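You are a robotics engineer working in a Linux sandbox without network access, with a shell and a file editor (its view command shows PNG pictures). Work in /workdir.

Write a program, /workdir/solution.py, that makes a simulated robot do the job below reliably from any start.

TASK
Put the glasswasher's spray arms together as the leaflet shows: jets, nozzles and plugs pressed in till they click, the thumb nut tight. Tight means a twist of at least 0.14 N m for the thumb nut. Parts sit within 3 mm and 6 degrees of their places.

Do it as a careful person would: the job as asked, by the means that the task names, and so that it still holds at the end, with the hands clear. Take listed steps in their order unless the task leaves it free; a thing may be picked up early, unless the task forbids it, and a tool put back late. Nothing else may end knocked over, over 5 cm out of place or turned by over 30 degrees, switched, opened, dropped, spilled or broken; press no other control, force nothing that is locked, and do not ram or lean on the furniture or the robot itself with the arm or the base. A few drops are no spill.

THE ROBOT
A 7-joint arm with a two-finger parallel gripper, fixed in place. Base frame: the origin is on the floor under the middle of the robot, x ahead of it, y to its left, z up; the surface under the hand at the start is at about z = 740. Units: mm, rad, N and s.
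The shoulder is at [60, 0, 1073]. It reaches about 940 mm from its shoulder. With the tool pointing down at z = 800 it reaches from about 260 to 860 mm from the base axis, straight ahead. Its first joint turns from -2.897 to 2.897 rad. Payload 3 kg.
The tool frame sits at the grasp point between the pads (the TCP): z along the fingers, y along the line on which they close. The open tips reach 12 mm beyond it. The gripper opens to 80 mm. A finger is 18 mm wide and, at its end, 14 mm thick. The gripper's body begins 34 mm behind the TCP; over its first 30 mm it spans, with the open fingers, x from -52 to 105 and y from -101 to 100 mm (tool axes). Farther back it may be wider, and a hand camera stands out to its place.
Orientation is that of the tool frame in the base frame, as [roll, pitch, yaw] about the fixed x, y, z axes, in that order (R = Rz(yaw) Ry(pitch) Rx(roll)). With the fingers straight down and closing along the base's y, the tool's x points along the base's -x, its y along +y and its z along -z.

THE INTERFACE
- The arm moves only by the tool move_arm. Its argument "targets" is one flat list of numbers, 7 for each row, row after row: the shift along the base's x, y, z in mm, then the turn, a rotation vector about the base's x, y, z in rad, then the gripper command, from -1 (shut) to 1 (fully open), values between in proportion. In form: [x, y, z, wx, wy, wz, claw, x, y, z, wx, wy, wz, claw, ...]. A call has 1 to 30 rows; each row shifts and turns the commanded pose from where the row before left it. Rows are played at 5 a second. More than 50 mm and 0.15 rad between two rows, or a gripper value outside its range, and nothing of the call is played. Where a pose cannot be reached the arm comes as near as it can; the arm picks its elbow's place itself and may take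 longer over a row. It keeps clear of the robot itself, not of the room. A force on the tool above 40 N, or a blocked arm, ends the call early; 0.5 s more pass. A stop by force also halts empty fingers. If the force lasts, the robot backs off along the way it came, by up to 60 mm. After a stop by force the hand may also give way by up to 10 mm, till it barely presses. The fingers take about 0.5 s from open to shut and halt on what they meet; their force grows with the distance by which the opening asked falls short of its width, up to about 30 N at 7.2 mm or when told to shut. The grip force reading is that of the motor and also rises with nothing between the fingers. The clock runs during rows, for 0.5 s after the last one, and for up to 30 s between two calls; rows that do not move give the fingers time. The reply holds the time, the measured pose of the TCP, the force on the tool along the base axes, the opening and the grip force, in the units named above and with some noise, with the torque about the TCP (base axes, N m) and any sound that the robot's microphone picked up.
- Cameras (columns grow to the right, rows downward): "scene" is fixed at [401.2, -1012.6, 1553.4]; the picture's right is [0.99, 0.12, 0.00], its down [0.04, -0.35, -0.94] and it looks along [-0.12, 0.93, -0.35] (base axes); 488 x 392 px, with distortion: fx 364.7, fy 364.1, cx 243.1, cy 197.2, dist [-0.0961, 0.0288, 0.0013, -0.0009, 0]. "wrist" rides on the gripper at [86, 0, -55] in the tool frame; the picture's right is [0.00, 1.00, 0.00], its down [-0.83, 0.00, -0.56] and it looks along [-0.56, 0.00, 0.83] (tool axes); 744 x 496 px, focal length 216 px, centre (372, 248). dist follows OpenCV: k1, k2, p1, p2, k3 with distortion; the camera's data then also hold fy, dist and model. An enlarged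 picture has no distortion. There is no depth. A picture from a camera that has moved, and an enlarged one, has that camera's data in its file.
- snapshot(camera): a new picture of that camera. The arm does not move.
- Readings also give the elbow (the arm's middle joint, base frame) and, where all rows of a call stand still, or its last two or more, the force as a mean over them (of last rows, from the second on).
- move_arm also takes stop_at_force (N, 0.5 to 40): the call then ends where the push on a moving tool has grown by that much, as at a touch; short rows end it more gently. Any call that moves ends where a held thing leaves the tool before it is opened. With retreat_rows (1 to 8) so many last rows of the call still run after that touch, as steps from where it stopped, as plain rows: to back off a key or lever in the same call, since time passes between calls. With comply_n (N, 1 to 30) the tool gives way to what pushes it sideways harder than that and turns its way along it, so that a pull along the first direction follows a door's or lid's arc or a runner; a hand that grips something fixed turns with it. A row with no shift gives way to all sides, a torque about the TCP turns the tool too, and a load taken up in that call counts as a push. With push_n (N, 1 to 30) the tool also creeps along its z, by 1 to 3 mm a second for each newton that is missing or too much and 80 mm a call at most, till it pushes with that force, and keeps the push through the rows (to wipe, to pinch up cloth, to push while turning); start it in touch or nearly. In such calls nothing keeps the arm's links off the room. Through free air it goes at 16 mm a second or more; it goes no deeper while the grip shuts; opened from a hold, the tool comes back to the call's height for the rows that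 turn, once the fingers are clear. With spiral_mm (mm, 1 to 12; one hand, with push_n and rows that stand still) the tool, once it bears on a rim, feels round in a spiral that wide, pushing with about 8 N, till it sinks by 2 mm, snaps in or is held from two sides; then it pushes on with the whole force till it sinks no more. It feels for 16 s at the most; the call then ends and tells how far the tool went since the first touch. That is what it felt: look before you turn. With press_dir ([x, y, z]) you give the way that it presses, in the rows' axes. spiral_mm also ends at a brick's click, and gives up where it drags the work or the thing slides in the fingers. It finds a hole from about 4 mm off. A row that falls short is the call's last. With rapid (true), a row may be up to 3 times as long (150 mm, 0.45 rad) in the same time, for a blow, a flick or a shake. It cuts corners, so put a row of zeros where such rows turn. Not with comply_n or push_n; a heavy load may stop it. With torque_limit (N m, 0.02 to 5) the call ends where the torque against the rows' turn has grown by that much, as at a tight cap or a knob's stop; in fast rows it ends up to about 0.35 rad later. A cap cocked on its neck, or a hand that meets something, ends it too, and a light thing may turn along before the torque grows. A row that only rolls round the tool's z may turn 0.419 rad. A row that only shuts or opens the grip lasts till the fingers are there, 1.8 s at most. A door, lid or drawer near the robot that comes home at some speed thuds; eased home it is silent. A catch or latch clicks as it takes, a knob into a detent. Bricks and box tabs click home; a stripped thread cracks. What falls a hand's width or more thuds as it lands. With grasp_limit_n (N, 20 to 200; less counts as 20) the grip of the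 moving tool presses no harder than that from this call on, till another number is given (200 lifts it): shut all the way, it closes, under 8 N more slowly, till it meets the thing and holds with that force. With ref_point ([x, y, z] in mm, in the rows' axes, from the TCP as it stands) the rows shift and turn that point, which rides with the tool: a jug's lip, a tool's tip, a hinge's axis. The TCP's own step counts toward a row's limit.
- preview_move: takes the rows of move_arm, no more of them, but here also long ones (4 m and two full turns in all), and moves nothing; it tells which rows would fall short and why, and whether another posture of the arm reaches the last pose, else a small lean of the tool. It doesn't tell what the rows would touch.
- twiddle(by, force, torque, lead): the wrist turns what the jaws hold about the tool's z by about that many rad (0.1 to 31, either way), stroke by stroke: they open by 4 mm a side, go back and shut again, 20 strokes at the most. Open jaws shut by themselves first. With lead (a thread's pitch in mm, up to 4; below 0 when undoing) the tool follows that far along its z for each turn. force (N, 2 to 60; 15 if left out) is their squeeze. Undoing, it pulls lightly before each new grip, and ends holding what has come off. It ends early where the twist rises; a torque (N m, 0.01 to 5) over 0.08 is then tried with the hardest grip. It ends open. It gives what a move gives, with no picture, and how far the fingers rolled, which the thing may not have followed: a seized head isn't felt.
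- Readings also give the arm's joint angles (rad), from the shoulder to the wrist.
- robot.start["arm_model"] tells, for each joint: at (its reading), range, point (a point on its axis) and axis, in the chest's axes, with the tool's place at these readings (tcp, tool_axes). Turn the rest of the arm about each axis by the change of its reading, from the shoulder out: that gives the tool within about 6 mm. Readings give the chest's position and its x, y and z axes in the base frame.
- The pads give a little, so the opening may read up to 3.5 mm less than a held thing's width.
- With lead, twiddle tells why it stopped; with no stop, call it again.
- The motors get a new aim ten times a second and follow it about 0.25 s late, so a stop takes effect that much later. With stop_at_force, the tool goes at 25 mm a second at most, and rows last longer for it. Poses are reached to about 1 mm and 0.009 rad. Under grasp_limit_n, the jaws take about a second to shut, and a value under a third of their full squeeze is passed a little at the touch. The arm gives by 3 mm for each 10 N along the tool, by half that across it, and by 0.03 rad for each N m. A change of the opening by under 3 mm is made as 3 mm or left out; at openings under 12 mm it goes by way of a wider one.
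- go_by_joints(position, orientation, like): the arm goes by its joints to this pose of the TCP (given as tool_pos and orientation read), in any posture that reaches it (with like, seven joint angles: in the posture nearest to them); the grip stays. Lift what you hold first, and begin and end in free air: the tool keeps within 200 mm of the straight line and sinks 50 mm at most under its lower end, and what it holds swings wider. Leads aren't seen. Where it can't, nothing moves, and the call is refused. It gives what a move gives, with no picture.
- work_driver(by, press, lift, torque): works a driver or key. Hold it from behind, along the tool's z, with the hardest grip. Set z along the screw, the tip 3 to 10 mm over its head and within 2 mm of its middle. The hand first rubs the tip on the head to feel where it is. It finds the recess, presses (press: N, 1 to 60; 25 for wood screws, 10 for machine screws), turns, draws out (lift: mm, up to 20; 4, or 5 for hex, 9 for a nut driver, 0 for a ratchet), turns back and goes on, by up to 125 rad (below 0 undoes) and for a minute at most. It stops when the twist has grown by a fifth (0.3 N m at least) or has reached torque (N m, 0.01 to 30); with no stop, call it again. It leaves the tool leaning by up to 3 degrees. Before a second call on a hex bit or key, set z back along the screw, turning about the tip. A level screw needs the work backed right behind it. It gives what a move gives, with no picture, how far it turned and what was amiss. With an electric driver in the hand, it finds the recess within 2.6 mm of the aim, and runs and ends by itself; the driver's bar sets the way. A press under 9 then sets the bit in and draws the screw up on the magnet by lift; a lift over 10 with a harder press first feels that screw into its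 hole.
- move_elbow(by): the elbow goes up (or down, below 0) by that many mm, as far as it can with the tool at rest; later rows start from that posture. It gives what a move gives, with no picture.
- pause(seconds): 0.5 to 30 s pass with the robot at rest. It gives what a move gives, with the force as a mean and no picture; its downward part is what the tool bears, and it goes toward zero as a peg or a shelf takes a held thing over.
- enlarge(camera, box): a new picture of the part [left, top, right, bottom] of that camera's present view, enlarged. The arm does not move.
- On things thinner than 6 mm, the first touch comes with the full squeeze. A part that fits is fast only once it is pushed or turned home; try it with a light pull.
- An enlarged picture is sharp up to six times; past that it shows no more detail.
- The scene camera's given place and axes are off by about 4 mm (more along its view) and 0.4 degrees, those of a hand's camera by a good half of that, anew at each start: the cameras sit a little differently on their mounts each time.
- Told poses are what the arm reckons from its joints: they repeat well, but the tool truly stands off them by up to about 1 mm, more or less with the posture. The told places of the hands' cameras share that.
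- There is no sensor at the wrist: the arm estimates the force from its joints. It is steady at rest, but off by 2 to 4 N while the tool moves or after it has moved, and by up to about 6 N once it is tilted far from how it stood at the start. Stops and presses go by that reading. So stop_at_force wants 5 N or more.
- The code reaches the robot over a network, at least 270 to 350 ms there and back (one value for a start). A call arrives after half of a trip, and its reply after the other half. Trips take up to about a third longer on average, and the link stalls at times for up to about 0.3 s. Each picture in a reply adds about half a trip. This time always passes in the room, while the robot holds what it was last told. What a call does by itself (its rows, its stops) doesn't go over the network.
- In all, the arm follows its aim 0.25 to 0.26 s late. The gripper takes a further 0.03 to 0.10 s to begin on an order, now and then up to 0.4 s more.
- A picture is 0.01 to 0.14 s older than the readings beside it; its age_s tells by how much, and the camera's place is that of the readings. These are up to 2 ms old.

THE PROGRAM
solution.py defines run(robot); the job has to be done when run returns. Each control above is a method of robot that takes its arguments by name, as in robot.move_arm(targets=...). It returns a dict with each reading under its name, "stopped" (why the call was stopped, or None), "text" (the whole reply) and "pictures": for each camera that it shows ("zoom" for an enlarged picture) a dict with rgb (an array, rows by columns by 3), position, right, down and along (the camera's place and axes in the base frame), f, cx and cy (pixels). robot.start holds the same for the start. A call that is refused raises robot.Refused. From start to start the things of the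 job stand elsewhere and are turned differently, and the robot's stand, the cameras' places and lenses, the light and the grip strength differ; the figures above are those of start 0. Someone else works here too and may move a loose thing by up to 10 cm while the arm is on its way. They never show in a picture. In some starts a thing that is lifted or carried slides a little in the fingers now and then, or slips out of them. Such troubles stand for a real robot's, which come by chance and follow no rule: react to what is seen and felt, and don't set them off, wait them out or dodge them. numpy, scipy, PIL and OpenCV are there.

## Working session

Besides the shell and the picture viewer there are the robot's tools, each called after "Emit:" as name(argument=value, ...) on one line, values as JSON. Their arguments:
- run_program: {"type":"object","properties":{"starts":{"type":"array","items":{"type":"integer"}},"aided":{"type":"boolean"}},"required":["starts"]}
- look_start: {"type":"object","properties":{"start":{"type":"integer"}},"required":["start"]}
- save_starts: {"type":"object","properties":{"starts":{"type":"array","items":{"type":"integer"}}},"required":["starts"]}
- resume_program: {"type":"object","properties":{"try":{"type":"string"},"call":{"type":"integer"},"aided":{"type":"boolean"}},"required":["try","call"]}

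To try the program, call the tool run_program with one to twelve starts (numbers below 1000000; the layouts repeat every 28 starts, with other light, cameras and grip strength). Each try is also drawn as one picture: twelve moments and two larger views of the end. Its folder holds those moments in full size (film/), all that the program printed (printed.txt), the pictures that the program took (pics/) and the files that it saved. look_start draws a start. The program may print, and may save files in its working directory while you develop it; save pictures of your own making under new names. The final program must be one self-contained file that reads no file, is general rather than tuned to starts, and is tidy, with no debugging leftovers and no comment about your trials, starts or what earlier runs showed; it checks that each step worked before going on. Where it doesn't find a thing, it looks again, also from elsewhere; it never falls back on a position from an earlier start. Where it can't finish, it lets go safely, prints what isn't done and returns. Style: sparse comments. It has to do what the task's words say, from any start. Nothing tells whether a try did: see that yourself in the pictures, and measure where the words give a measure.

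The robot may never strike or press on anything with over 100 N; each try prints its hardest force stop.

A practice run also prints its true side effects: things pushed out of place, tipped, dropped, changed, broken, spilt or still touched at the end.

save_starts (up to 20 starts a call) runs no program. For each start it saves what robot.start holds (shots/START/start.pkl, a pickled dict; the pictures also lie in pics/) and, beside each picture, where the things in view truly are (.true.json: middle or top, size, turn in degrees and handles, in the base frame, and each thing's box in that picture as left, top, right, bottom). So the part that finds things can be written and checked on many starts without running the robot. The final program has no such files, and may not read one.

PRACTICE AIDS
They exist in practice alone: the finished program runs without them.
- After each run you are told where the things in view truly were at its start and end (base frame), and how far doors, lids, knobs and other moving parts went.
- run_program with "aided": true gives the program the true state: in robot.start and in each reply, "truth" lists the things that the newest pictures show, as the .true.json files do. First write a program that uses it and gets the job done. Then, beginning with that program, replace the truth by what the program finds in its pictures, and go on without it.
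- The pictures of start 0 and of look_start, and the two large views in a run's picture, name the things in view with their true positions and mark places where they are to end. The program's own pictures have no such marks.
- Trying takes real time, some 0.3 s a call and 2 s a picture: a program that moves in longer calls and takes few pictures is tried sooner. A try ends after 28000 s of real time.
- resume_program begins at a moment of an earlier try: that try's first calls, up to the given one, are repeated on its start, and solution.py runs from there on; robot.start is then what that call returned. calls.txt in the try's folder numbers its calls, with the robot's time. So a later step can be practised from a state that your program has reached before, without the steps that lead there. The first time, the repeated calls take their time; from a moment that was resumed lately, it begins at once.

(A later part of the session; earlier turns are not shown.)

```bash
cd /workdir && cat src/40_shape.py src/45_parts.py src/50_fit.py src/55_shade.py
```

```text
class Shape:
    """A rigid form as rounded blocks (for contact and hiding) and edge elements (for seeing)."""

    def __init__(self, spacing=3.0):
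        self.spacing, self.colour, self.profile = spacing, None, None
        self.blocks = np.zeros((0, 7))
        self.edges = np.zeros((0, 4, 3))
        self.creases = np.zeros(0, bool)

    def block(self, half, radius, low, high, at=(0, 0)):
        half = np.broadcast_to(half, 2)
        self.blocks = np.vstack([self.blocks, [*at, (low + high) / 2, *half, (high - low) / 2, radius]])
        return self

    def _add(self, points, tangents, first, second, crease):
        rows = np.stack(np.broadcast_arrays(points, tangents, first, second), -2).reshape(-1, 4, 3)
        self.edges = np.concatenate([self.edges, rows])
        self.creases = np.r_[self.creases, np.full(len(rows), crease)]

    def _loop(self, core, radius, at):
        count = max(4, int(np.pi * radius / 2 / self.spacing + 0.5)) if radius else 0
        points, normals = [], []
        for k, signs in enumerate([(1, 1), (-1, 1), (-1, -1), (1, -1)]):
            corner = np.r_[np.multiply(core, signs) + at, 0]
            arc = heading((k + (np.arange(count) + 0.5) / max(count, 1)) * np.pi / 2)
            out, length = heading((k + 1) * np.pi / 2), 2 * core[k % 2]
            steps = int(length / self.spacing + 0.5)
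            run = np.outer((np.arange(steps) + 0.5) * length / max(steps, 1), np.cross(UP, out))
            points += [corner + radius * arc, corner + radius * out + run]
            normals += [arc, np.tile(out, (steps, 1))]
        return np.vstack(points), np.vstack(normals)

    def sweep(self, profile, core=(0, 0), creases=(), at=(0, 0)):
        """Edges of a (radius, height) profile, bottom to top, swept round a rectangle or a point."""
        profile = np.array(profile, float)
        steps = unit(np.diff(profile, axis=0))
        faces = np.vstack([[0, -1], steps[:, ::-1] * [1, -1], [0, 1]])
        for k, (radius, height) in enumerate(profile):
            a, b = faces[k], faces[k + 1]
            if a[0] * b[1] - a[1] * b[0] > 1e-6:
                points, out = self._loop(core, radius, at)
                self._add(points + height * UP, np.cross(UP, out), a[0] * out + a[1] * UP,
                          b[0] * out + b[1] * UP, k in creases)
        if not any(core):
            angles = np.arange(48) * np.pi / 24
            out = heading(angles)
            for start, end, step, face in zip(profile, profile[1:], steps, faces[1:]):
                count = int(norm(end - start) / self.spacing + 0.5) if step[1] > 0.5 else 0
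                for radius, height in start + np.outer((np.arange(count) + 0.5) / max(count, 1), end - start):
                    sides = [face[0] * heading(angles + d) + face[1] * UP for d in (-np.pi / 48, np.pi / 48)]
                    self._add(radius * out + height * UP + np.r_[at, 0], step[0] * out + step[1] * UP, *sides, False)
        return self

    def hole(self, radius, height, core=(0, 0), at=(0, 0)):
        points, out = self._loop(core, radius, at)
        self._add(points + height * UP, np.cross(UP, out), UP, -out, True)
        return self

    def keep(self, wanted):
        chosen = wanted(self.edges[:, 0])
        self.edges, self.creases = self.edges[chosen], self.creases[chosen]
        return self


class Thing:
    """A shape at a pose."""

    def __init__(self, shape, pos, R=None):
        self.shape, self.pos = shape, np.array(pos, float)
        self.R = np.eye(3) if R is None else np.array(R)
        self.support, self.views = 0.0, []

    @property
    def axis(self):
        return self.R[:, 2]

    @property
    def yaw(self):
        return bearing(self.R[:, 0])

    def world(self, local):
        return self.pos + np.asarray(local, float) @ self.R.T

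    def local(self, points):
        return (points - self.pos) @ self.R

    def moved(self, pos, R):
        return Thing(self.shape, pos + R @ self.pos, R @ self.R)

    def copy(self):
        return Thing(self.shape, self.pos, self.R)

    def corners(self, margin=0.0):
        signs = np.array([[x, y, z] for x in (-1, 1) for y in (-1, 1) for z in (-1, 1)])
        blocks = self.shape.blocks[:, None]
        return self.world(blocks[..., :3] + signs * (blocks[..., 3:6] + margin)).reshape(-1, 3)

    def distance(self, points):
        local = self.local(points).astype(np.float32)
        best = np.full(local.shape[:-1], np.inf, np.float32)
        for x, y, z, hx, hy, hz, radius in self.shape.blocks.tolist():
            dx, dy = np.abs(local[..., 0] - x) - (hx - radius), np.abs(local[..., 1] - y) - (hy - radius)
            side = np.hypot(np.maximum(dx, 0), np.maximum(dy, 0)) + np.minimum(np.maximum(dx, dy), 0) - radius
            dz = np.abs(local[..., 2] - z) - hz
            best = np.minimum(best, np.hypot(np.maximum(side, 0), np.maximum(dz, 0))
                              + np.minimum(np.maximum(side, dz), 0))
        return best


def merged(parts):
    """One shape from things that stand square to its axes."""
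    shape = Shape()
    for part in parts:
        blocks, edges = part.shape.blocks.copy(), part.shape.edges @ part.R.T
        blocks[:, :3], blocks[:, 3:6] = part.world(blocks[:, :3]), blocks[:, 3:6] @ np.abs(part.R.T)
        edges[:, 0] += part.pos
        shape.blocks, shape.edges = np.vstack([shape.blocks, blocks]), np.concatenate([shape.edges, edges])
        shape.creases = np.r_[shape.creases, part.shape.creases]
    return shape


def distance_to(things, points, cap):
    """Signed distance from each point to the nearest thing, up to cap."""
    flat = points.reshape(-1, 3)
    best = np.full(len(flat), cap, np.float32)
    low, high = flat.min(0, initial=1e9), flat.max(0, initial=-1e9)
    for thing in things:
        corners = thing.corners()
        start, end = corners.min(0) - cap, corners.max(0) + cap
        if (start < high).all() and (end > low).all():
            near = np.flatnonzero(flat[:, 2] < end[2])
            near = near[((flat[near] > start) & (flat[near] < end)).all(1)]
            best[near] = np.minimum(best[near], thing.distance(flat[near]))
    return best.reshape(points.shape[:-1])


def skin(blocks, spacing):
    """Points over the surface of rounded blocks."""
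    found = []
    for *middle, hx, hy, hz, radius in blocks:
        half = np.array([hx, hy, hz])
        lines = [np.linspace(-h, h, int(np.ceil(2 * h / spacing)) + 1) for h in half]
        points = np.stack(np.meshgrid(*lines), -1).reshape(-1, 3)
        points = points[(np.abs(points) > half - 1e-6).any(1)]
        core = np.clip(points[:, :2], radius - half[:2], half[:2] - radius)
        out = points[:, :2] - core
        points[:, :2] = core + unit(out) * np.minimum(norm(out), radius)[:, None]
        found.append(points + middle)
    return np.vstack(found)


TABLE_Z, TRAY_Z, RACK_Z = 739.3, 743.3, 757.3
STEM = 9.0


def push_fit(name, colour, radius, height, bevel, top, stem, tip, orifice):
    """A jet, plug or nozzle: the origin is at its shoulder, z runs toward its head."""
    shape = Shape(2.5).sweep([(radius, 0), (radius, height - bevel), (top, height)])
    shape.block(radius, radius, 0, height - bevel).block(top, top, 0, height)
    shape.block(stem, stem, 2 - STEM, 1).block(tip, tip, -STEM, 1)
    shape.profile = [(0, -STEM), (tip, -STEM), (stem, 2 - STEM), (stem, 0), (radius, 0), (radius, height - bevel),
                     (top, height), (0, height)]
    shape.name, shape.radius, shape.low, shape.high, shape.band = name, radius, -STEM, height, (0, height - bevel)
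    shape.colour, shape.orifice, shape.stem = colour, orifice, stem
    return shape


def ring(name, colour, radius, height, bore):
    shape = Shape(2.0).block(radius, radius, 0, height).sweep([(radius, 0), (radius, height)], creases=[1])
    if bore:
        shape.hole(bore, height)
    shape.name, shape.radius, shape.low, shape.high, shape.band = name, radius, 0.0, height, (0, height)
    shape.colour, shape.bore = colour, bore
    return shape


JET = push_fit("wash jet", "blue", 10.5, 16, 3, 8.2, 6, 4.3, 3.3)
PLUG = push_fit("end plug", "red", 12, 15, 2.2, 10, 8, 6.5, 0)
NOZZLE = push_fit("rinse nozzle", "yellow", 8.5, 18, 3, 6.1, 4, 2.5, 1.9)
BUSH = ring("bearing bush", "white", 20, 12, 7.4)
SPACER = ring("arm spacer", "black", 22, 20, 15.9)
WASHER = ring("thrust washer", "yellow", 17, 10, 7.4)
NUT = ring("thumb nut", "black", 17, 21, 0)

WASH_ARM = Shape().block((156, 18), 13, 0, 20).block(11, 1, 0, 54).block(9, 0, 0, 56)
WASH_ARM.sweep([(2, 20), (2, 54), (0, 56)], (9, 9), [2]).keep(lambda p: p[:, 2] > 30).hole(0, 56, (7.4, 7.4))
WASH_ARM.sweep([(13, 0), (13, 20)], (143, 5), [1])
WASH_ARM.name, WASH_ARM.deck = "wash arm", 20.0
WASH_ARM.holes = {x * s: 8.3 if x > 120 else 6.3 for x in (40, 73, 106, 139) for s in (-1, 1)}
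RINSE_ARM = Shape().block((142, 11), 6, 0, 17).block(20, 6, 0, 18)
RINSE_ARM.sweep([(6, 0), (6, 17)], (136, 5), [1]).keep(lambda p: np.abs(p[:, 0]) > 21)
RINSE_ARM.sweep([(6, 0), (6, 18)], (14, 14), [1]).keep(lambda p: (np.abs(p[:, 1]) > 11.5) | (np.abs(p[:, 0]) > 21))
RINSE_ARM.hole(0, 18, (11.4, 11.4))
RINSE_ARM.name, RINSE_ARM.deck = "rinse arm", 17.0
RINSE_ARM.holes = {x * s: 4.3 for x in (65, 125) for s in (-1, 1)}
for spray_arm in (WASH_ARM, RINSE_ARM):
    for along, size in spray_arm.holes.items():
        spray_arm.hole(size, spray_arm.deck, at=(along, 0))

HUB = Shape().block(70, 70, 0, 12).block(22, 22, 0, 36).block(7, 7, 0, 116).block(4, 4, 0, 132)
HUB.sweep([(70, 0), (70, 12), (25, 14), (21, 36)], creases=[1, 3]).hole(25, 14)
HUB.sweep([(7, 36), (7, 114.5), (5, 116)], creases=[1]).sweep([(3.7, 117), (3.7, 131), (3, 132)])
HUB.name = "hub"
SPINDLE_TIP = 132.0
STACK = {BUSH: 36.0, WASH_ARM: 48.0, SPACER: 68.0, RINSE_ARM: 88.0, WASHER: 106.0, NUT: 116.0}
KIT = {WASH_ARM: 1, RINSE_ARM: 1, BUSH: 1, SPACER: 1, WASHER: 1, NUT: 1, JET: 6, PLUG: 2, NOZZLE: 4}
ARMS = (WASH_ARM, RINSE_ARM)

TRAY = Shape(5.0).block((125, 170), 16, 0, 4).sweep([(16, 0), (16, 10.5)], (109, 154))
for sign in (-1, 1):
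    TRAY.block((113, 1.6), 0, 0, 11, (0, sign * 168.4)).block((1.6, 158), 0, 0, 11, (sign * 123.4, 0))
    TRAY.block(4.5, 4.5, 0, 11, (sign * 118.5, 163.5)).block(4.5, 4.5, 0, 11, (sign * 118.5, -163.5))
RACK = Shape().block((100, 65), 8, -14, 0).sweep([(8, -0.1), (8, 0)], (92, 57)).keep(lambda p: p[:, 2] > -0.05)
RACK.holes = np.array([[50.0 * column - 75, 45 * row - 45, 0] for column in range(4) for row in range(3)])
RACK.bores = np.array([6.8 if x < 0 else 8.8 if y > 0 else 4.8 for x, y, _ in RACK.holes])
for (x, y, _), size in zip(RACK.holes, RACK.bores):
    RACK.hole(size, 0, at=(x, y))
RACK_IN_TRAY = np.array([0.0, -80.0, RACK_Z - TABLE_Z])
LEAFLET = Shape(8.0).block((215, 160), 0, -30, 0, (0, 155))
LEAFLET_LEAN = 0.55
TABLE = Thing(Shape().block(3000, 0, -100, 0), [0, 0, TABLE_Z])


def fingers(opening):
    shape = Shape()
    for side in (-1, 1):
        for inner, outer, half, low, high in ((0, 14.3, 9, -6, 12), (0, 19, 10, -13, -6), (2, 24.5, 10.5, -34, -13)):
            shape.block((half, (outer - inner) / 2), 0, low, high, (0, side * (opening / 2 + (inner + outer) / 2)))
    return shape


HAND = Shape().block((21, 101), 6, -50, -34).block((31, 102), 10, -105, -50).block((14, 30), 0, -82, -44, (-38, 0))
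HAND.block((25, 14), 0, -105, -72, (55, 0))
HAND_FRONT = Shape().block((19, 400), 0, -60, -37)
HAND_SKIN = np.vstack([skin(HAND.blocks, 11.0), CAMERA_AT + skin([[0, 0, -12.5, 14, 13, 12.5, 0]], 7.0) @ CAMERA_AXES.T])


def visible_edges(thing, view, others=()):
    """World points, tangents and outward directions of the thing's edges that the view shows."""
    edges = thing.shape.edges
    rays = thing.local(view.eye) - edges[:, 0]
    facing = (edges[:, 2:] * rays[:, None]).sum(-1) > 0
    edges = edges[(facing[:, 0] != facing[:, 1]) | (thing.shape.creases & facing.any(1))]
    points = thing.world(edges[:, 0])
    inside = view.sees(points)
    edges, points = edges[inside], points[inside]
    if len(points):
        steps = np.array([2.5, 5, 8, 12, 17, 23, 30, 40, 52])
        march = points[:, None] + unit(view.eye - points)[:, None] * steps[:, None]
        clear = distance_to([thing, *others], march, 1.0).min(1) > -0.3
        edges, points = edges[clear], points[clear]
    return points, edges[:, 1] @ thing.R.T, (edges[:, 2] + edges[:, 3]) @ thing.R.T


def match_edges(thing, view, reach, others=()):
    """For each shown edge: its point, the normal of its sight plane, the picture's offset (mm) and its weight."""
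    points, tangents, outward = visible_edges(thing, view, others)
    if len(points) < 4:
        return np.zeros((0, 3)), np.zeros((0, 3)), np.zeros(0), np.zeros(0), np.zeros(0)
    normals = unit(np.cross(points - view.eye, tangents))
    normals *= np.where((normals * outward).sum(1) < 0, -1, 1)[:, None]
    uv, along = view.project(points), unit(view.project(points + 0.1 * tangents) - view.project(points))
    across = along[:, ::-1] * [1, -1]
    scale = ((view.project(points + 0.1 * normals) - uv) * across).sum(1) * 10
    across, scale = across * np.sign(scale)[:, None], np.abs(scale) + 1e-6
    span = np.maximum(reach * scale, 2.0)
    ticks = np.linspace(-1, 1, 2 * int(np.clip(span.mean(), 4, 16)) + 1)
    line = uv[:, None] + (span[:, None] * ticks)[..., None] * across[:, None]
    gap = (np.maximum(1.0, span * (ticks[1] - ticks[0]))[:, None] * across)[:, None]
    inner, outer = view.sample("rgb", line - gap), view.sample("rgb", line + gap)
    contrast = norm(inner - outer) / (0.02 + 0.02 * norm(inner + outer))
    best = np.argmax(np.sqrt(np.maximum(contrast, 0)) * (1 - 0.4 * ticks ** 2), 1)
    rows, middle = np.arange(len(best)), np.clip(best, 1, len(ticks) - 2)
    a, b, c = (contrast[rows, middle + k] for k in (-1, 0, 1))
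    shift = np.clip((c - a) / np.maximum(4 * b - 2 * a - 2 * c, 1e-6), -1, 1)
    offset = (ticks[middle] + shift * (ticks[1] - ticks[0])) * span / scale
    return points, normals, offset, ramp(b, 0.4, 1.2) * (best == middle), 1 / scale


def fit(thing, views, reaches, slack, others=(), axes=np.eye(3), anchor=None):
    """Moves the thing onto its edges in the views; slack is the prior spread in mm and rad along axes."""
    anchor = anchor or Thing(thing.shape, thing.pos, thing.R)
    turn = np.kron(np.eye(2), axes)
    prior = turn @ np.diag(1 / np.square(slack)) @ turn.T
    support = 0.0
    for reach in reaches:
        matches = [match_edges(thing, view, reach, others) for view in views]
        points, normals, offset, weight, pixel = (np.concatenate(m) for m in zip(*matches))
        if len(points) < 12:
            support = 0.0
            break
        jac = np.hstack([normals, np.cross(points - thing.pos, normals)])
        drift = np.r_[thing.pos - anchor.pos, rotvec(thing.R @ anchor.R.T)]
        noise, step = np.hypot(0.15, 0.4 * pixel), np.zeros(6)
        for width in (reach / 2, reach / 4, reach / 6):
            w = weight / (1 + ((offset - jac @ step) / np.maximum(width, noise)) ** 2) ** 2 / (3 * noise) ** 2
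            step = np.linalg.solve(jac.T * w @ jac + prior, jac.T @ (w * offset) - prior @ drift)
        thing.pos, thing.R = thing.pos + step[:3], rot(step[3:]) @ thing.R
        support = np.mean(weight * (np.abs(offset - jac @ step) < 0.35 + 0.8 * pixel))
    thing.support = support
    return thing


def level(shift, lift=0.01, spin=1e-5, lean=1e-5):
    return np.array([shift, shift, lift, lean, lean, spin])


def calibrate(lens, views, rack):
    """Finds the camera's mounting error from the rack as seen from several sides, each with its own arm error."""
    shifts = np.zeros((len(views), 3))
    spread = np.r_[level(20, 0.5, 0.2, 0.003), 1.0, 1.0, 1.0, 3.0, 3.0, 3.0, 1.0, np.full(shifts.size, 0.7)]
    prior, start = np.diag(1 / np.square(spread)), Thing(rack.shape, at_height(rack.pos, RACK_Z), rack.R)
    for reach in (12, 10, 8, 6, 5, 4, 3, 2, 1.5, 1, 1):
        rows = []
        for view, own in zip(views, np.eye(len(views))):
            points, normals, offset, weight, pixel = match_edges(rack, view, reach)
            camera = [np.cross(points - view.eye, normals) @ view.axes / 200, normals @ view.axes]
            rows.append(np.column_stack([offset, weight, np.hypot(0.2, 0.3 * pixel), normals, np.cross(points - rack.pos, normals),
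                                         -np.hstack(camera), pixel, -np.kron(own, normals)]))
        rows = np.vstack(rows)
        (offset, weight, noise), jac = rows[:, :3].T, rows[:, 3:]
        drift = np.r_[rack.pos - start.pos, rotvec(rack.R @ start.R.T), lens.error, 0, shifts.ravel()]
        step = np.zeros(len(drift))
        for width in (reach / 2, reach / 3, reach / 4):
            w = weight / (1 + ((offset - jac @ step) / np.maximum(width, 1.5 * noise)) ** 2) ** 2 / (6 * noise) ** 2
            step = np.linalg.solve(jac.T * w @ jac + prior, jac.T @ (w * offset) - prior @ drift)
        rack.pos, rack.R, lens.error = rack.pos + step[:3], rot(step[3:6]) @ rack.R, lens.error + step[6:12]
        shifts += step[13:].reshape(-1, 3)
        for view, shift in zip(views, shifts):
            view.mount(lens.error, shift)
    rack.support = np.mean(weight * (np.abs(offset - jac @ step) < 2 * noise))


def head_middle(part):
    return part.world(sum(part.shape.band) / 2 * UP)


def cast(part, origins, rays):
    """Where rays meet a push-fit part: how far along, the outward normal, and the share of its colour."""
    (x, y, z), (dx, dy, dz) = (np.moveaxis(v, -1, 0).astype(np.float32) for v in (part.local(origins), rays @ part.R))
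    flat, mixed, square = dx * dx + dy * dy, x * dx + y * dy, x * x + y * y
    depth, face = np.full(x.shape, np.inf, np.float32), np.zeros(x.shape, int)
    profile = part.shape.profile
    with np.errstate(all="ignore"):
        for k, ((r0, z0), (r1, z1)) in enumerate(zip(profile, profile[1:])):
            if z0 == z1:
                t = (z0 - z) / dz
                hit = square + t * (2 * mixed + t * flat) < max(r0, r1) ** 2
            else:
                slope = (r1 - r0) / (z1 - z0)
                r = r0 + slope * (z - z0)
                a, b = flat - (slope * dz) ** 2, mixed - slope * r * dz
                t = (-b - np.sqrt(b * b - a * (square - r * r))) / a
                hit = np.abs(z + t * dz - (z0 + z1) / 2) < (z1 - z0) / 2
            hit &= t < depth
            depth, face = np.where(hit, t, depth), np.where(hit, k, face)
    solid = np.isfinite(depth)
    depth = np.where(solid, depth, 0)
    x, y = x + depth * dx, y + depth * dy
    radius = np.hypot(x, y) + 1e-6
    run, rise = np.moveaxis(unit(np.diff(profile, axis=0))[face], -1, 0)
    normals = np.stack([rise * x / radius, rise * y / radius, -run], -1) @ part.R.T
    return solid, depth, normals, solid & ~((face == len(profile) - 2) & (radius < part.shape.orifice))


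class Window:
    """Small patches of some views round one place, against which a shaded push-fit part is fitted."""

    def __init__(self, shape, middle, views, others, step=1.2):
        lines = np.arange(-24, 24.01, step)
        square = np.stack(np.meshgrid(lines, lines), -1)
        jitter = np.random.default_rng(0).uniform(-0.3, 0.3, square.shape) * step
        depths = np.r_[-60:-24:4, -24:21:1.5, 21:140:7]
        alike = [thing for thing in others if thing.shape.colour == shape.colour]
        self.step, patches = step, []
        for view in views:
            frame = frame_about(unit(middle - view.eye))
            spots = middle + square @ frame[:, :2].T
            wanted = view.sees(spots) & (norm(square) < 24.5)
            if wanted[norm(square) < 12].mean() > 0.25:
                rays = unit(spots - view.eye)
                march = spots[..., None, :] + rays[..., None, :] * depths[:, None]
                own = wanted & (distance_to(alike, march, 3.0).min(-1) > 2)
                cover = np.where(distance_to(others, march[:, :, :39], 1.0) < 0, depths[:39] - 0.7, 99.0).min(-1)
                seen = cv2.GaussianBlur(view.sample(shape.colour, view.project(spots))[..., 0], (0, 0), 0.7)
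                blur = np.hypot(0.7, 1.2 * view.depth(middle) / view.f / step)
                strength = np.percentile(seen[norm(square) < 12], 75) + 0.15
                patches.append((frame, spots + jitter @ frame[:, :2].T, rays, wanted, own, cover, seen / strength, blur))
        self.count = len(patches)
        if patches:
            (self.frames, self.spots, self.rays, self.open, self.wanted, self.cover, self.seen,
             self.blurs) = map(np.array, zip(*patches))

    def compare(self, part):
        """The misfit of each pixel, and its slopes against shifts and turns of the part."""
        solid, depth, normals, coloured = cast(part, self.spots, self.rays)
        rise = (self.spots[..., 2] + depth * self.rays[..., 2] - head_middle(part)[2]) / 10
        shading = np.stack([np.ones_like(rise), *np.moveaxis(normals, -1, 0), rise * (1 - normals[..., 2])], -1)
        layers = np.concatenate([coloured[..., None] * shading, np.stack([solid, depth], -1)], -1).astype(np.float32)
        layers = np.array([cv2.GaussianBlur(layer, (0, 0), blur) for layer, blur in zip(layers, self.blurs)])
        depth = layers[..., 6] / (layers[..., 5] + 1e-3)
        shown = self.wanted * ramp(self.cover - depth, -1, 1)
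        basis = (layers[..., :5] * shown[..., None]).reshape(self.count, -1, 5)
        ridge = np.diag([1.0, 8, 8, 3, 3]) / self.step ** 2
        light = np.linalg.solve(basis.transpose(0, 2, 1) @ basis + ridge, basis.transpose(0, 2, 1)
                                @ self.seen.reshape(self.count, -1, 1) + ridge @ [[0.7], [0], [0], [0.2], [0.2]])
        drawn = (layers[..., :5] @ light[:, None])[..., 0]
        down, right = np.gradient(drawn, self.step, axis=(1, 2))
        frames = self.frames[:, None, None]
        slope = -shown[..., None] * (right[..., None] * frames[..., 0] + down[..., None] * frames[..., 1])
        slope -= (slope * self.rays).sum(-1, keepdims=True) * frames[..., 2]
        lever = self.spots + depth[..., None] * self.rays - head_middle(part)
        misfit = self.seen * self.wanted - drawn * shown
        return misfit.ravel(), np.concatenate([slope, np.cross(lever, slope)], -1).reshape(-1, 6)

    def detail(self, patches):
        return np.sum((patches - 0.7 * ndimage.gaussian_filter(patches, 2.5 / self.step, axes=(1, 2))) ** 2)

    def fit(self, part, rounds, slack, axes=np.eye(3)):
        """Moves the part to where it explains most of its colour; that share is its support."""
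        part.support = 0.0
        if not self.count:
            return part
        turn, drift = np.kron(np.eye(2), axes), np.zeros(6)
        prior = turn @ np.diag(1 / np.square(slack)) @ turn.T
        for _ in range(rounds):
            misfit, jac = self.compare(part)
            weighted = jac.T * (2 * self.step ** 2 / (1 + (misfit / 0.4) ** 2))
            spin = np.r_[0, 0, 0, 100 * part.axis]
            step = np.linalg.solve(weighted @ jac + prior + np.outer(spin, spin), 1.5 * weighted @ misfit - prior @ drift)
            step /= max(1, norm(step[:3]) / 4, norm(step[3:]) / 0.3)
            middle, drift = head_middle(part), drift + step
            part.pos, part.R = middle + step[:3] + rot(step[3:]) @ (part.pos - middle), rot(step[3:]) @ part.R
        misfit = self.compare(part)[0].reshape(self.seen.shape)
        _, depth, _, coloured = cast(part, self.spots, self.rays)
        outline = coloured & self.open & (depth < self.cover)
        filled = (outline & self.wanted & (self.seen > 0.3)).sum() / (outline.sum() + 1)
        part.support = (1 - self.detail(misfit) / (self.detail(self.seen * self.wanted) + 1)) * ramp(filled, 0.15, 0.55)
        return part
```

```bash
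cd /workdir && cat src/60_hand.py src/70_find.py
```

```text
class GiveUp(Exception):
    """A step that cannot be finished."""


class Retry(Exception):
    """An attempt that failed and may be made afresh."""


def slack(things, probes, p, R, cap):
    """Free room round points that ride with the tool, at each pose."""
    return distance_to(things, p[:, None] + probes @ R.transpose(0, 2, 1), cap).min(1)


def arm_slack(things, arm, q):
    p, R, joints, _ = arm.forward(q)
    wrist, elbow = joints[:, 5], joints[:, 3]
    balls = [p - depth * R[:, :, 2] for depth in (135, 180, 225)] + [wrist + k * (elbow - wrist) for k in (0, 0.25, 0.5)]
    return (distance_to(things, np.stack(balls, 1), 120.0) - [52, 54, 62, 75, 72, 72]).min(1)


class Hand:
    """The robot's moves and pictures, in poses of the base frame."""

    def __init__(self, robot):
        self.robot, self.arm, self.lens = robot, Kinematics(robot.start), Lens()
        self.claw, self.load, self.clicks, self.lost_at = 1.0, None, 0, None
        self.read(robot.start)

    def read(self, reply):
        self.pos = np.array(reply["tool_pos"], float)
        self.R = Rotation.from_euler("xyz", reply["orientation"]).as_matrix()
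        self.q, self.force = np.array(reply["joint angles"], float), np.array(reply["force"], float)
        self.width, self.stopped, self.text = reply["width"], reply["stopped"], reply["text"]
        self.clicks += "heard:" in self.text and "snap" in self.text.split("heard:")[1]
        if self.load and self.holds():
            self.lost_at = self.pos

    def play(self, shifts, turns=None, **options):
        turns = np.zeros((len(shifts), 3)) if turns is None else turns
        rows = np.column_stack([shifts, turns, np.full(len(shifts), self.claw)])
        self.read(self.robot.move_arm(targets=rows.ravel().tolist(), **options))

    def line(self, goal, R=None, step=45.0, **options):
        shift, turn = goal - self.pos, np.zeros(3) if R is None else rotvec(R @ self.R.T)
        count = int(np.clip(np.ceil(max(norm(shift) / step, norm(turn) / 0.14)), 1, 30))
        self.play(np.tile(shift / count, (count, 1)), np.tile(turn / count, (count, 1)), **options)

    def feel_to(self, goal, R=None, step=5.0, force=9.0, near=1.5, tries=2):
        """A slow move that ends at a touch which is felt on every try; tells whether it got there."""
        for _ in range(tries):
            self.line(goal, R, step, stop_at_force=force)
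            if norm(goal - self.pos) < near:
                return True
        return False

    def rise(self, height):
        self.line(self.pos + height * UP, step=20.0)

    def aim_claw(self, opening):
        self.claw = float(np.clip(opening / 40 - 1, -1, 1))

    def grip(self, opening):
        self.aim_claw(opening)
        self.play(np.zeros((1, 3)))

    def holds(self):
        return self.claw == -1 and self.width > 8

    def check_load(self):
        if not self.holds():
            raise Retry("the part slipped out")

    def carried(self):
        return self.load.moved(self.pos, self.R)

    def body(self):
        return Thing(fingers(self.width), self.pos, self.R)

    def room(self, things, q):
        """The least free room of arm, hand and load at each posture."""
        p, R = self.arm.forward(q)[:2]
        tips = skin(fingers(max(self.width, 40 * self.claw + 40)).blocks, 9.0)
        rooms = [slack(things, probes, p, R, 30.0) for probes in (tips, HAND_SKIN)]
        if self.load:
            rooms.append(slack(things, self.load.world(skin(self.load.shape.blocks, 9.0)), p, R, 30.0))
        return np.min([*rooms, arm_slack(things, self.arm, q), self.arm.own_room(q) + 30], 0)

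    def swing(self, q):
        """Goes by the joints to a posture, in legs short enough to keep near the straight line."""
        start = self.q
        for legs in range(1, 6):
            marks = np.linspace(start, q[0], 8 * legs + 1)
            path = self.arm.forward(marks)[0]
            chords = np.linspace(path[:-1:8], path[8::8], 8, endpoint=False, axis=1).reshape(-1, 3)
            floor = np.repeat(np.minimum(path[:-1:8, 2], path[8::8, 2]), 8)
            if norm(chords - path[:-1]).max() < 150 and (floor - path[:-1, 2]).max() < 35:
                break
        for mark in marks[8::8]:
            p, R = (x[0] for x in self.arm.forward(mark)[:2])
            try:
                self.read(self.robot.go_by_joints(position=p.tolist(), like=mark.tolist(),
                                                  orientation=Rotation.from_matrix(R).as_euler("xyz").tolist()))
            except self.robot.Refused:
                self.trace(mark)
            if self.stopped or norm(p - self.pos) > 8:
                raise Retry("stopped on the way")

    def trace(self, q):
        """Goes to a posture by rows that follow the path of the joints."""
        count = int(np.abs(q - self.q).max() / 0.025) + 2
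        p, R = self.arm.forward(np.linspace(self.q, q, count + 1))[:2]
        shifts, turns = np.diff(p, axis=0), rotvec(R[1:] @ R[:-1].transpose(0, 2, 1))
        for first in range(0, count, 30):
            self.play(shifts[first:first + 30], turns[first:first + 30])
            if self.stopped:
                return

    def travel(self, things, p, R, like=None):
        """Goes to a pose in free air, over whatever lies between."""
        goal, reached = self.arm.postures(p[None], R[None]) if like is None else self.arm.solve(p[None], R[None], like)
        if not reached[0]:
            raise Retry("pose out of reach")
        ends, frames, seeds = np.array([self.pos, p]), np.array([self.R, R]), np.array([self.q, goal[0]])
        for height in (0, *np.arange(ends[:, 2].min() + 20, 1260, 25)):
            tops = np.column_stack([ends[:, :2], np.maximum(ends[:, 2], height)])
            q, reached = self.arm.solve(tops, frames, seeds, 10)
            marks = int(np.abs(q[1] - q[0]).max() / 0.06 + norm(p - self.pos) / 20) + 3
            if reached.all() and self.room(things, np.linspace(*q, marks)).min() > 16:
                break
        else:
            raise Retry("no free way")
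        if tops[0, 2] > self.pos[2]:
            self.rise(tops[0, 2] - self.pos[2])
        self.swing(q[1:])
        if tops[1, 2] > p[2] + 60:
            self.line(p + 50 * UP, R, 12.0)
        if tops[1, 2] > p[2] and not self.feel_to(p, R, force=12.0, near=5.0):
            raise Retry("stopped on the way down")

    def look(self, points=None, at_load=False):
        """A picture of the whole view, or enlarged round the points; what the hand hides is masked."""
        if points is None:
            picture = self.robot.snapshot(camera="wrist")["pictures"]["wrist"]
        else:
            local = ((points - self.pos) @ self.R - CAMERA_AT) @ CAMERA_AXES
            uv = np.clip([372, 248] + 216 * local[:, :2] / np.maximum(local[:, 2:], 10), 0, [744, 430])
            half = np.clip(np.max(np.ptp(uv, axis=0) / [3, 2]) + 3, 41.5, 248) * np.array([1.5, 1])
            middle = np.clip((uv.min(0) + uv.max(0)) / 2, half, [744, 496] - half)
            picture = self.robot.enlarge(camera="wrist", box=np.r_[middle - half, middle + half].tolist())["pictures"]["zoom"]
        view = View(picture, self.lens)
        view.hide([self.body(), Thing(HAND_FRONT, self.pos, self.R)], 1.2)
        if self.load and not at_load:
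            view.hide([self.carried()], 2.0)
        return view


def sight_pose(target, yaw, slant, distance):
    """The tool pose from which the camera sees the target, slant rad off the vertical toward yaw."""
    R = tool_frame(yaw, 0.3 - slant)
    return target - distance * (heading(yaw) * np.sin(slant) - UP * np.cos(slant)) - R @ CAMERA_AT, R


def balance(view, pixels):
    """Sets the colour gains so that these neutral pixels come out as a grey of 1."""
    view.lens.gain = (1 / np.maximum(np.median(pixels.reshape(-1, 3), axis=0), 1)).astype(np.float32)
    view.maps.clear()


def correlate(field, grid, points, weights, yaw):
    """The weighted sum of the field under a pattern of points, for every place of the pattern."""
    cells = np.rint(points[:, :2] @ rot_z(yaw - grid.yaw)[:2, :2].T / grid.step).astype(int)
    half = np.abs(cells).max(0) + 1
    kernel = np.zeros(2 * half[::-1] + 1, np.float32)
    np.add.at(kernel, (cells[:, 1] + half[1], cells[:, 0] + half[0]), weights)
    return cv2.filter2D(field.astype(np.float32), -1, kernel, borderType=cv2.BORDER_CONSTANT)


def peaks(scores, count, apart):
    """The best places in a stack of score maps, as (score, layer, cell)."""
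    best, layer, found = scores.max(0), scores.argmax(0), []
    for _ in range(count):
        row, column = np.unravel_index(best.argmax(), best.shape)
        found.append((best[row, column], layer[row, column], (column, row)))
        cv2.circle(best, (int(column), int(row)), int(apart), -9.0, -1)
    return found


def colour_field(views, name, grid, z):
    free = [view.flatten("free", grid, z) for view in views]
    total = sum(np.minimum(view.flatten(name, grid, z), 1) * f for view, f in zip(views, free))
    return total / np.maximum(sum(free), min(2, len(views)))


def edge_field(views, grid, z):
    """Edge directions on the plane z as doubled angles, averaged over the views."""
    total, seen = np.zeros((2, *grid.shape), np.float32), 0
    for view in views:
        image = np.log(view.flatten("rgb", grid, z) + 0.2)
        free = cv2.erode(view.flatten("free", grid, z), np.ones((3, 3), np.uint8)) > 0.99
        gx, gy = cv2.Sobel(image, -1, 1, 0), cv2.Sobel(image, -1, 0, 1)
        total += np.stack([(gx * gx - gy * gy).sum(2), 2 * (gx * gy).sum(2)]) * free / ((gx * gx + gy * gy).sum(2) + 0.3)
        seen = seen + free
    return [cv2.GaussianBlur(part / np.maximum(seen, min(2, len(views))), (0, 0), 0.7) for part in total]


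def edge_scores(shape, views, grid, z, yaws):
    """How well the shape's upper edges lie on picture edges, at every place and yaw."""
    edges = shape.edges[shape.creases | (shape.edges[:, 3, 2] > 0.99)]
    heights = np.round(edges[:, 0, 2] / 2) * 2
    scores = np.zeros((len(yaws), *grid.shape), np.float32)
    for height in np.unique(heights):
        points, tangents = edges[heights == height, 0], edges[heights == height, 1]
        if len(points) > 0.1 * len(edges):
            cos, sin = edge_field(views, grid, z + points[:, 2].mean())
            for score, yaw in zip(scores, yaws):
                twice = 2 * (bearing(tangents) + yaw - grid.yaw)
                score -= correlate(cos, grid, points, np.cos(twice), yaw) + correlate(sin, grid, points, np.sin(twice), yaw)
    return scores / len(edges)


def find_trays(view, foot):
    grid, yaws = Grid(foot, 1150, 7.0), np.radians(np.arange(0, 180, 4))
    green = colour_field([view], "green", grid, TRAY_Z + 4)
    rim = TRAY.edges[TRAY.edges[:, 0, 2] > 0]
    points = np.vstack([rim[:, 0] - 9 * rim[:, 2], rim[:, 0] + 14 * rim[:, 2]])
    scores = np.array([correlate(green, grid, points, np.repeat([1, -1], len(rim)) / len(rim), yaw) for yaw in yaws])
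    trays = []
    for score, layer, cell in peaks(scores, 2, 220 / grid.step):
        pos, yaw = grid.world(cell, TABLE_Z), yaws[layer]
        if score > 0.55 and 250 < norm((pos - foot)[:2]) < 1000:
            trays.append(Thing(TRAY, pos, rot_z(yaw + np.pi * (heading(yaw + np.pi / 2) @ (pos - foot) < 0))))
            trays[-1].support = score
    return trays


def ring_tone(thing, views):
    """The share of a ring's top face that shows its colour."""
    shape, shares = thing.shape, []
    points = thing.world(heading(np.arange(16) * np.pi / 8) * (shape.radius + shape.bore) / 2 + shape.high * UP)
    for view in views:
        shares += list(view.sample(shape.colour, view.project(points))[view.sees(points), 0].clip(0, 1))
    return np.mean(shares) if shares else 0.0


def find_level(shape, views, grid, heights, yaws=(0.0,), others=(), count=3):
    """The best match of an upright shape that rests near one of the heights, or None."""
    scores = np.concatenate([edge_scores(shape, views, grid, z, yaws) for z in heights])
    if shape.colour:
        face = heading(np.arange(24) * np.pi / 12) * (shape.radius + shape.bore) / 2
        tones = [correlate(colour_field(views, shape.colour, grid, z + shape.high), grid, face, 1 / 24, 0.0) for z in heights]
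        scores = (np.maximum(scores, 0) + 0.1) * ramp(np.array(tones), 0.05, 0.55)
    found = []
    for _, layer, cell in peaks(scores, count, 12 / grid.step):
        thing = Thing(shape, grid.world(cell, heights[layer // len(yaws)]), rot_z(yaws[layer % len(yaws)]))
        fit(thing, views, (5, 3, 2, 1.5, 1), level(10, 3, 0.1 if len(yaws) > 1 else 1e-5), others)
        if shape.colour:
            gap = distance_to(others, thing.world(skin(shape.blocks, 6.0)), 9.0).min()
            thing.support *= ramp(ring_tone(thing, views), 0.1, 0.7) * (-7 < gap < 6)
        found.append(thing)
    best = max(found, key=lambda thing: thing.support)
    return best if best.support > 0.3 else None


def find_leaflet(views, middle, yaw):
    """The leaning card, from the bright foot line nearest the front."""
    grid, yaws = Grid(middle, (420, 260), 3.0, yaw), yaw + np.radians(np.arange(-20, 21, 1.5))
    foot = np.outer(np.linspace(-208, 208, 120), [1.0, 0.0])
    steps = []
    for view in views:
        light = cv2.dilate(np.log(view.flatten("grey", grid, TABLE_Z + 2) + 0.2), np.ones((2, 2), np.uint8))
        free = cv2.erode(view.flatten("free", grid, TABLE_Z + 2), np.ones((13, 3), np.uint8)) > 0.99
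        front = np.roll(ndimage.median_filter(light, (7, 1)), 5, 0)
        behind = np.roll(ndimage.median_filter(light, (5, 1)), -3, 0)
        green = cv2.dilate(view.flatten("green", grid, TABLE_Z + 2), np.ones((9, 3), np.uint8))
        steps.append(np.where(free, np.clip((behind - front) / 0.25, -1, 1) * (1 - green), np.nan))
    field = np.nan_to_num(np.fmin.reduce(steps))
    ends = np.outer(np.r_[-250:-220:3, 220:250:3], [1.0, 0.0])
    weights = np.r_[np.ones(len(foot)), -np.ones(len(ends))] / len(foot)
    scores = np.array([correlate(field, grid, np.vstack([foot, ends]), weights, y) for y in yaws])
    score, layer, cell = peaks(ndimage.uniform_filter1d(scores, 3, 1), 1, 1)[0]
    if score > 0.4:
        return Thing(LEAFLET, grid.world(cell, TABLE_Z), rot_z(yaws[layer]) @ rot([np.pi / 2 - LEAFLET_LEAN, 0, 0]))
    return None


def find_heaps(views, grid):
    """Large blue patches, such as a cloth, as tall blocks."""
    blue = (colour_field(views, "blue", grid, TABLE_Z + 25) > 0.3).astype(np.uint8)
    blue = cv2.morphologyEx(blue, cv2.MORPH_OPEN, np.ones((int(55 / grid.step),) * 2, np.uint8))
    heaps = []
    for contour in cv2.findContours(blue, cv2.RETR_EXTERNAL, cv2.CHAIN_APPROX_SIMPLE)[0]:
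        corner, size = np.reshape(cv2.boundingRect(contour), (2, 2))
        shape = Shape().block(size * grid.step / 2 + 15, 30, 0, 170)
        heaps.append(Thing(shape, grid.world(corner + size / 2, TABLE_Z), grid.axes))
    return heaps


FREE_POSE = np.array([8.0, 8.0, 8.0, 0.6, 0.6, 0.6])
START_AXES = np.vstack([heading(np.arange(n) * 2 * np.pi / n + tilt) * np.sin(tilt) + UP * np.cos(tilt)
                        for n, tilt in ((6, 0.7), (8, np.pi / 2), (5, 2.4))])


def fit_any_way(shape, middle, views, others):
    """The likeliest resting pose of a push-fit part whose head lies about middle."""
    coarse = Window(shape, middle, views, others, 2.0)
    rough = [coarse.fit(Thing(shape, middle - 5 * axis, frame_about(axis)), 4, FREE_POSE) for axis in START_AXES]
    rough.sort(key=lambda part: -part.support)
    middle, probes, trials = head_middle(rough[0]), skin(shape.blocks, 3.0), []
    window = Window(shape, middle, views, others, 1.0)

    def judge(part, solids, bonus):
        gap = abs(distance_to(solids, part.world(probes), 9.0).min()) if solids else 0.0
        trials.append((np.log(1 - min(part.support, 0.999)) - bonus + 0.12 * max(gap - 1.2, 0), part))

    for part in rough[:4]:
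        judge(window.fit(part, 6, FREE_POSE), [TABLE, *others], 0.0)
    for floor in (TABLE_Z, TRAY_Z, TRAY_Z + 7, RACK_Z):
        for axis, rise in ((UP, STEM), (-UP, shape.high)):
            if abs(floor + rise + 6 * axis[2] - middle[2]) < 9:
                part = Thing(shape, at_height(middle, floor + rise), frame_about(axis))
                judge(window.fit(part, 4, level(8, 0.15)), [TABLE, *others], 0.45)
    for rack in (thing for thing in others if thing.shape is RACK):
        for hole in rack.world(RACK.holes):
            if norm(hole + 7 * UP - middle) < 9:
                judge(window.fit(Thing(shape, hole), 3, level(1.5, 0.15)), [], 0.5)
    return min(trials, key=lambda trial: trial[0])[1]


def nearby(things, point, reach=50.0):
    return [thing for thing in things if thing is not TABLE and thing.distance(point) < reach]


def find_push_fits(shape, views, grid, others, count, top=44.0):
    """Parts of one colour, from where the views agree on that colour; the other things are left out."""
    heights = TABLE_Z + np.arange(2, top, 3.0)
    volume = np.array([colour_field(views, shape.colour, grid, z) for z in heights]) ** 2
    volume = ndimage.uniform_filter(volume, [3, *[int(1.3 * shape.radius / grid.step)] * 2], mode="constant")
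    volume -= ndimage.uniform_filter(volume.max(0), int(70 / grid.step))
    solids, found = [thing for thing in others if thing.shape not in (TRAY, RACK, TABLE.shape, HUB, *ARMS)], []

    def estimate(middle, rest):
        shown, near = [view for view in views if view.sees(middle)], nearby(others + rest, middle)
        part = fit_any_way(shape, middle, shown, near)
        probes, part.views = part.world(np.vstack([skin(shape.blocks, 3.0), 5 * UP])), shown
        rests = distance_to([TABLE, *near], probes, 9.0).min() < 4
        part.support *= len(shown) > 1 and rests and distance_to(solids + rest, probes, 1.0).min() > -3.5
        return part

    for score, layer, cell in peaks(volume, count + 14, 1.5 * shape.radius / grid.step):
        middle = grid.world(cell, heights[layer])
        sure = sum(part.support > 0.9 for part in found)
        if score > 0.1 and sure < count and len(found) < count + 2 and distance_to(solids + found, middle, 5.0) > 3:
            found += [part for part in [estimate(middle, found)] if part.support > 0.45]
    for k, part in enumerate(found):
        rest = found[:k] + found[k + 1:]
        if nearby(rest, head_middle(part), 32):
            found[k] = estimate(head_middle(part), rest)
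    return sorted((part for part in found if part.support > 0.7), key=lambda part: -part.support)[:count]
```

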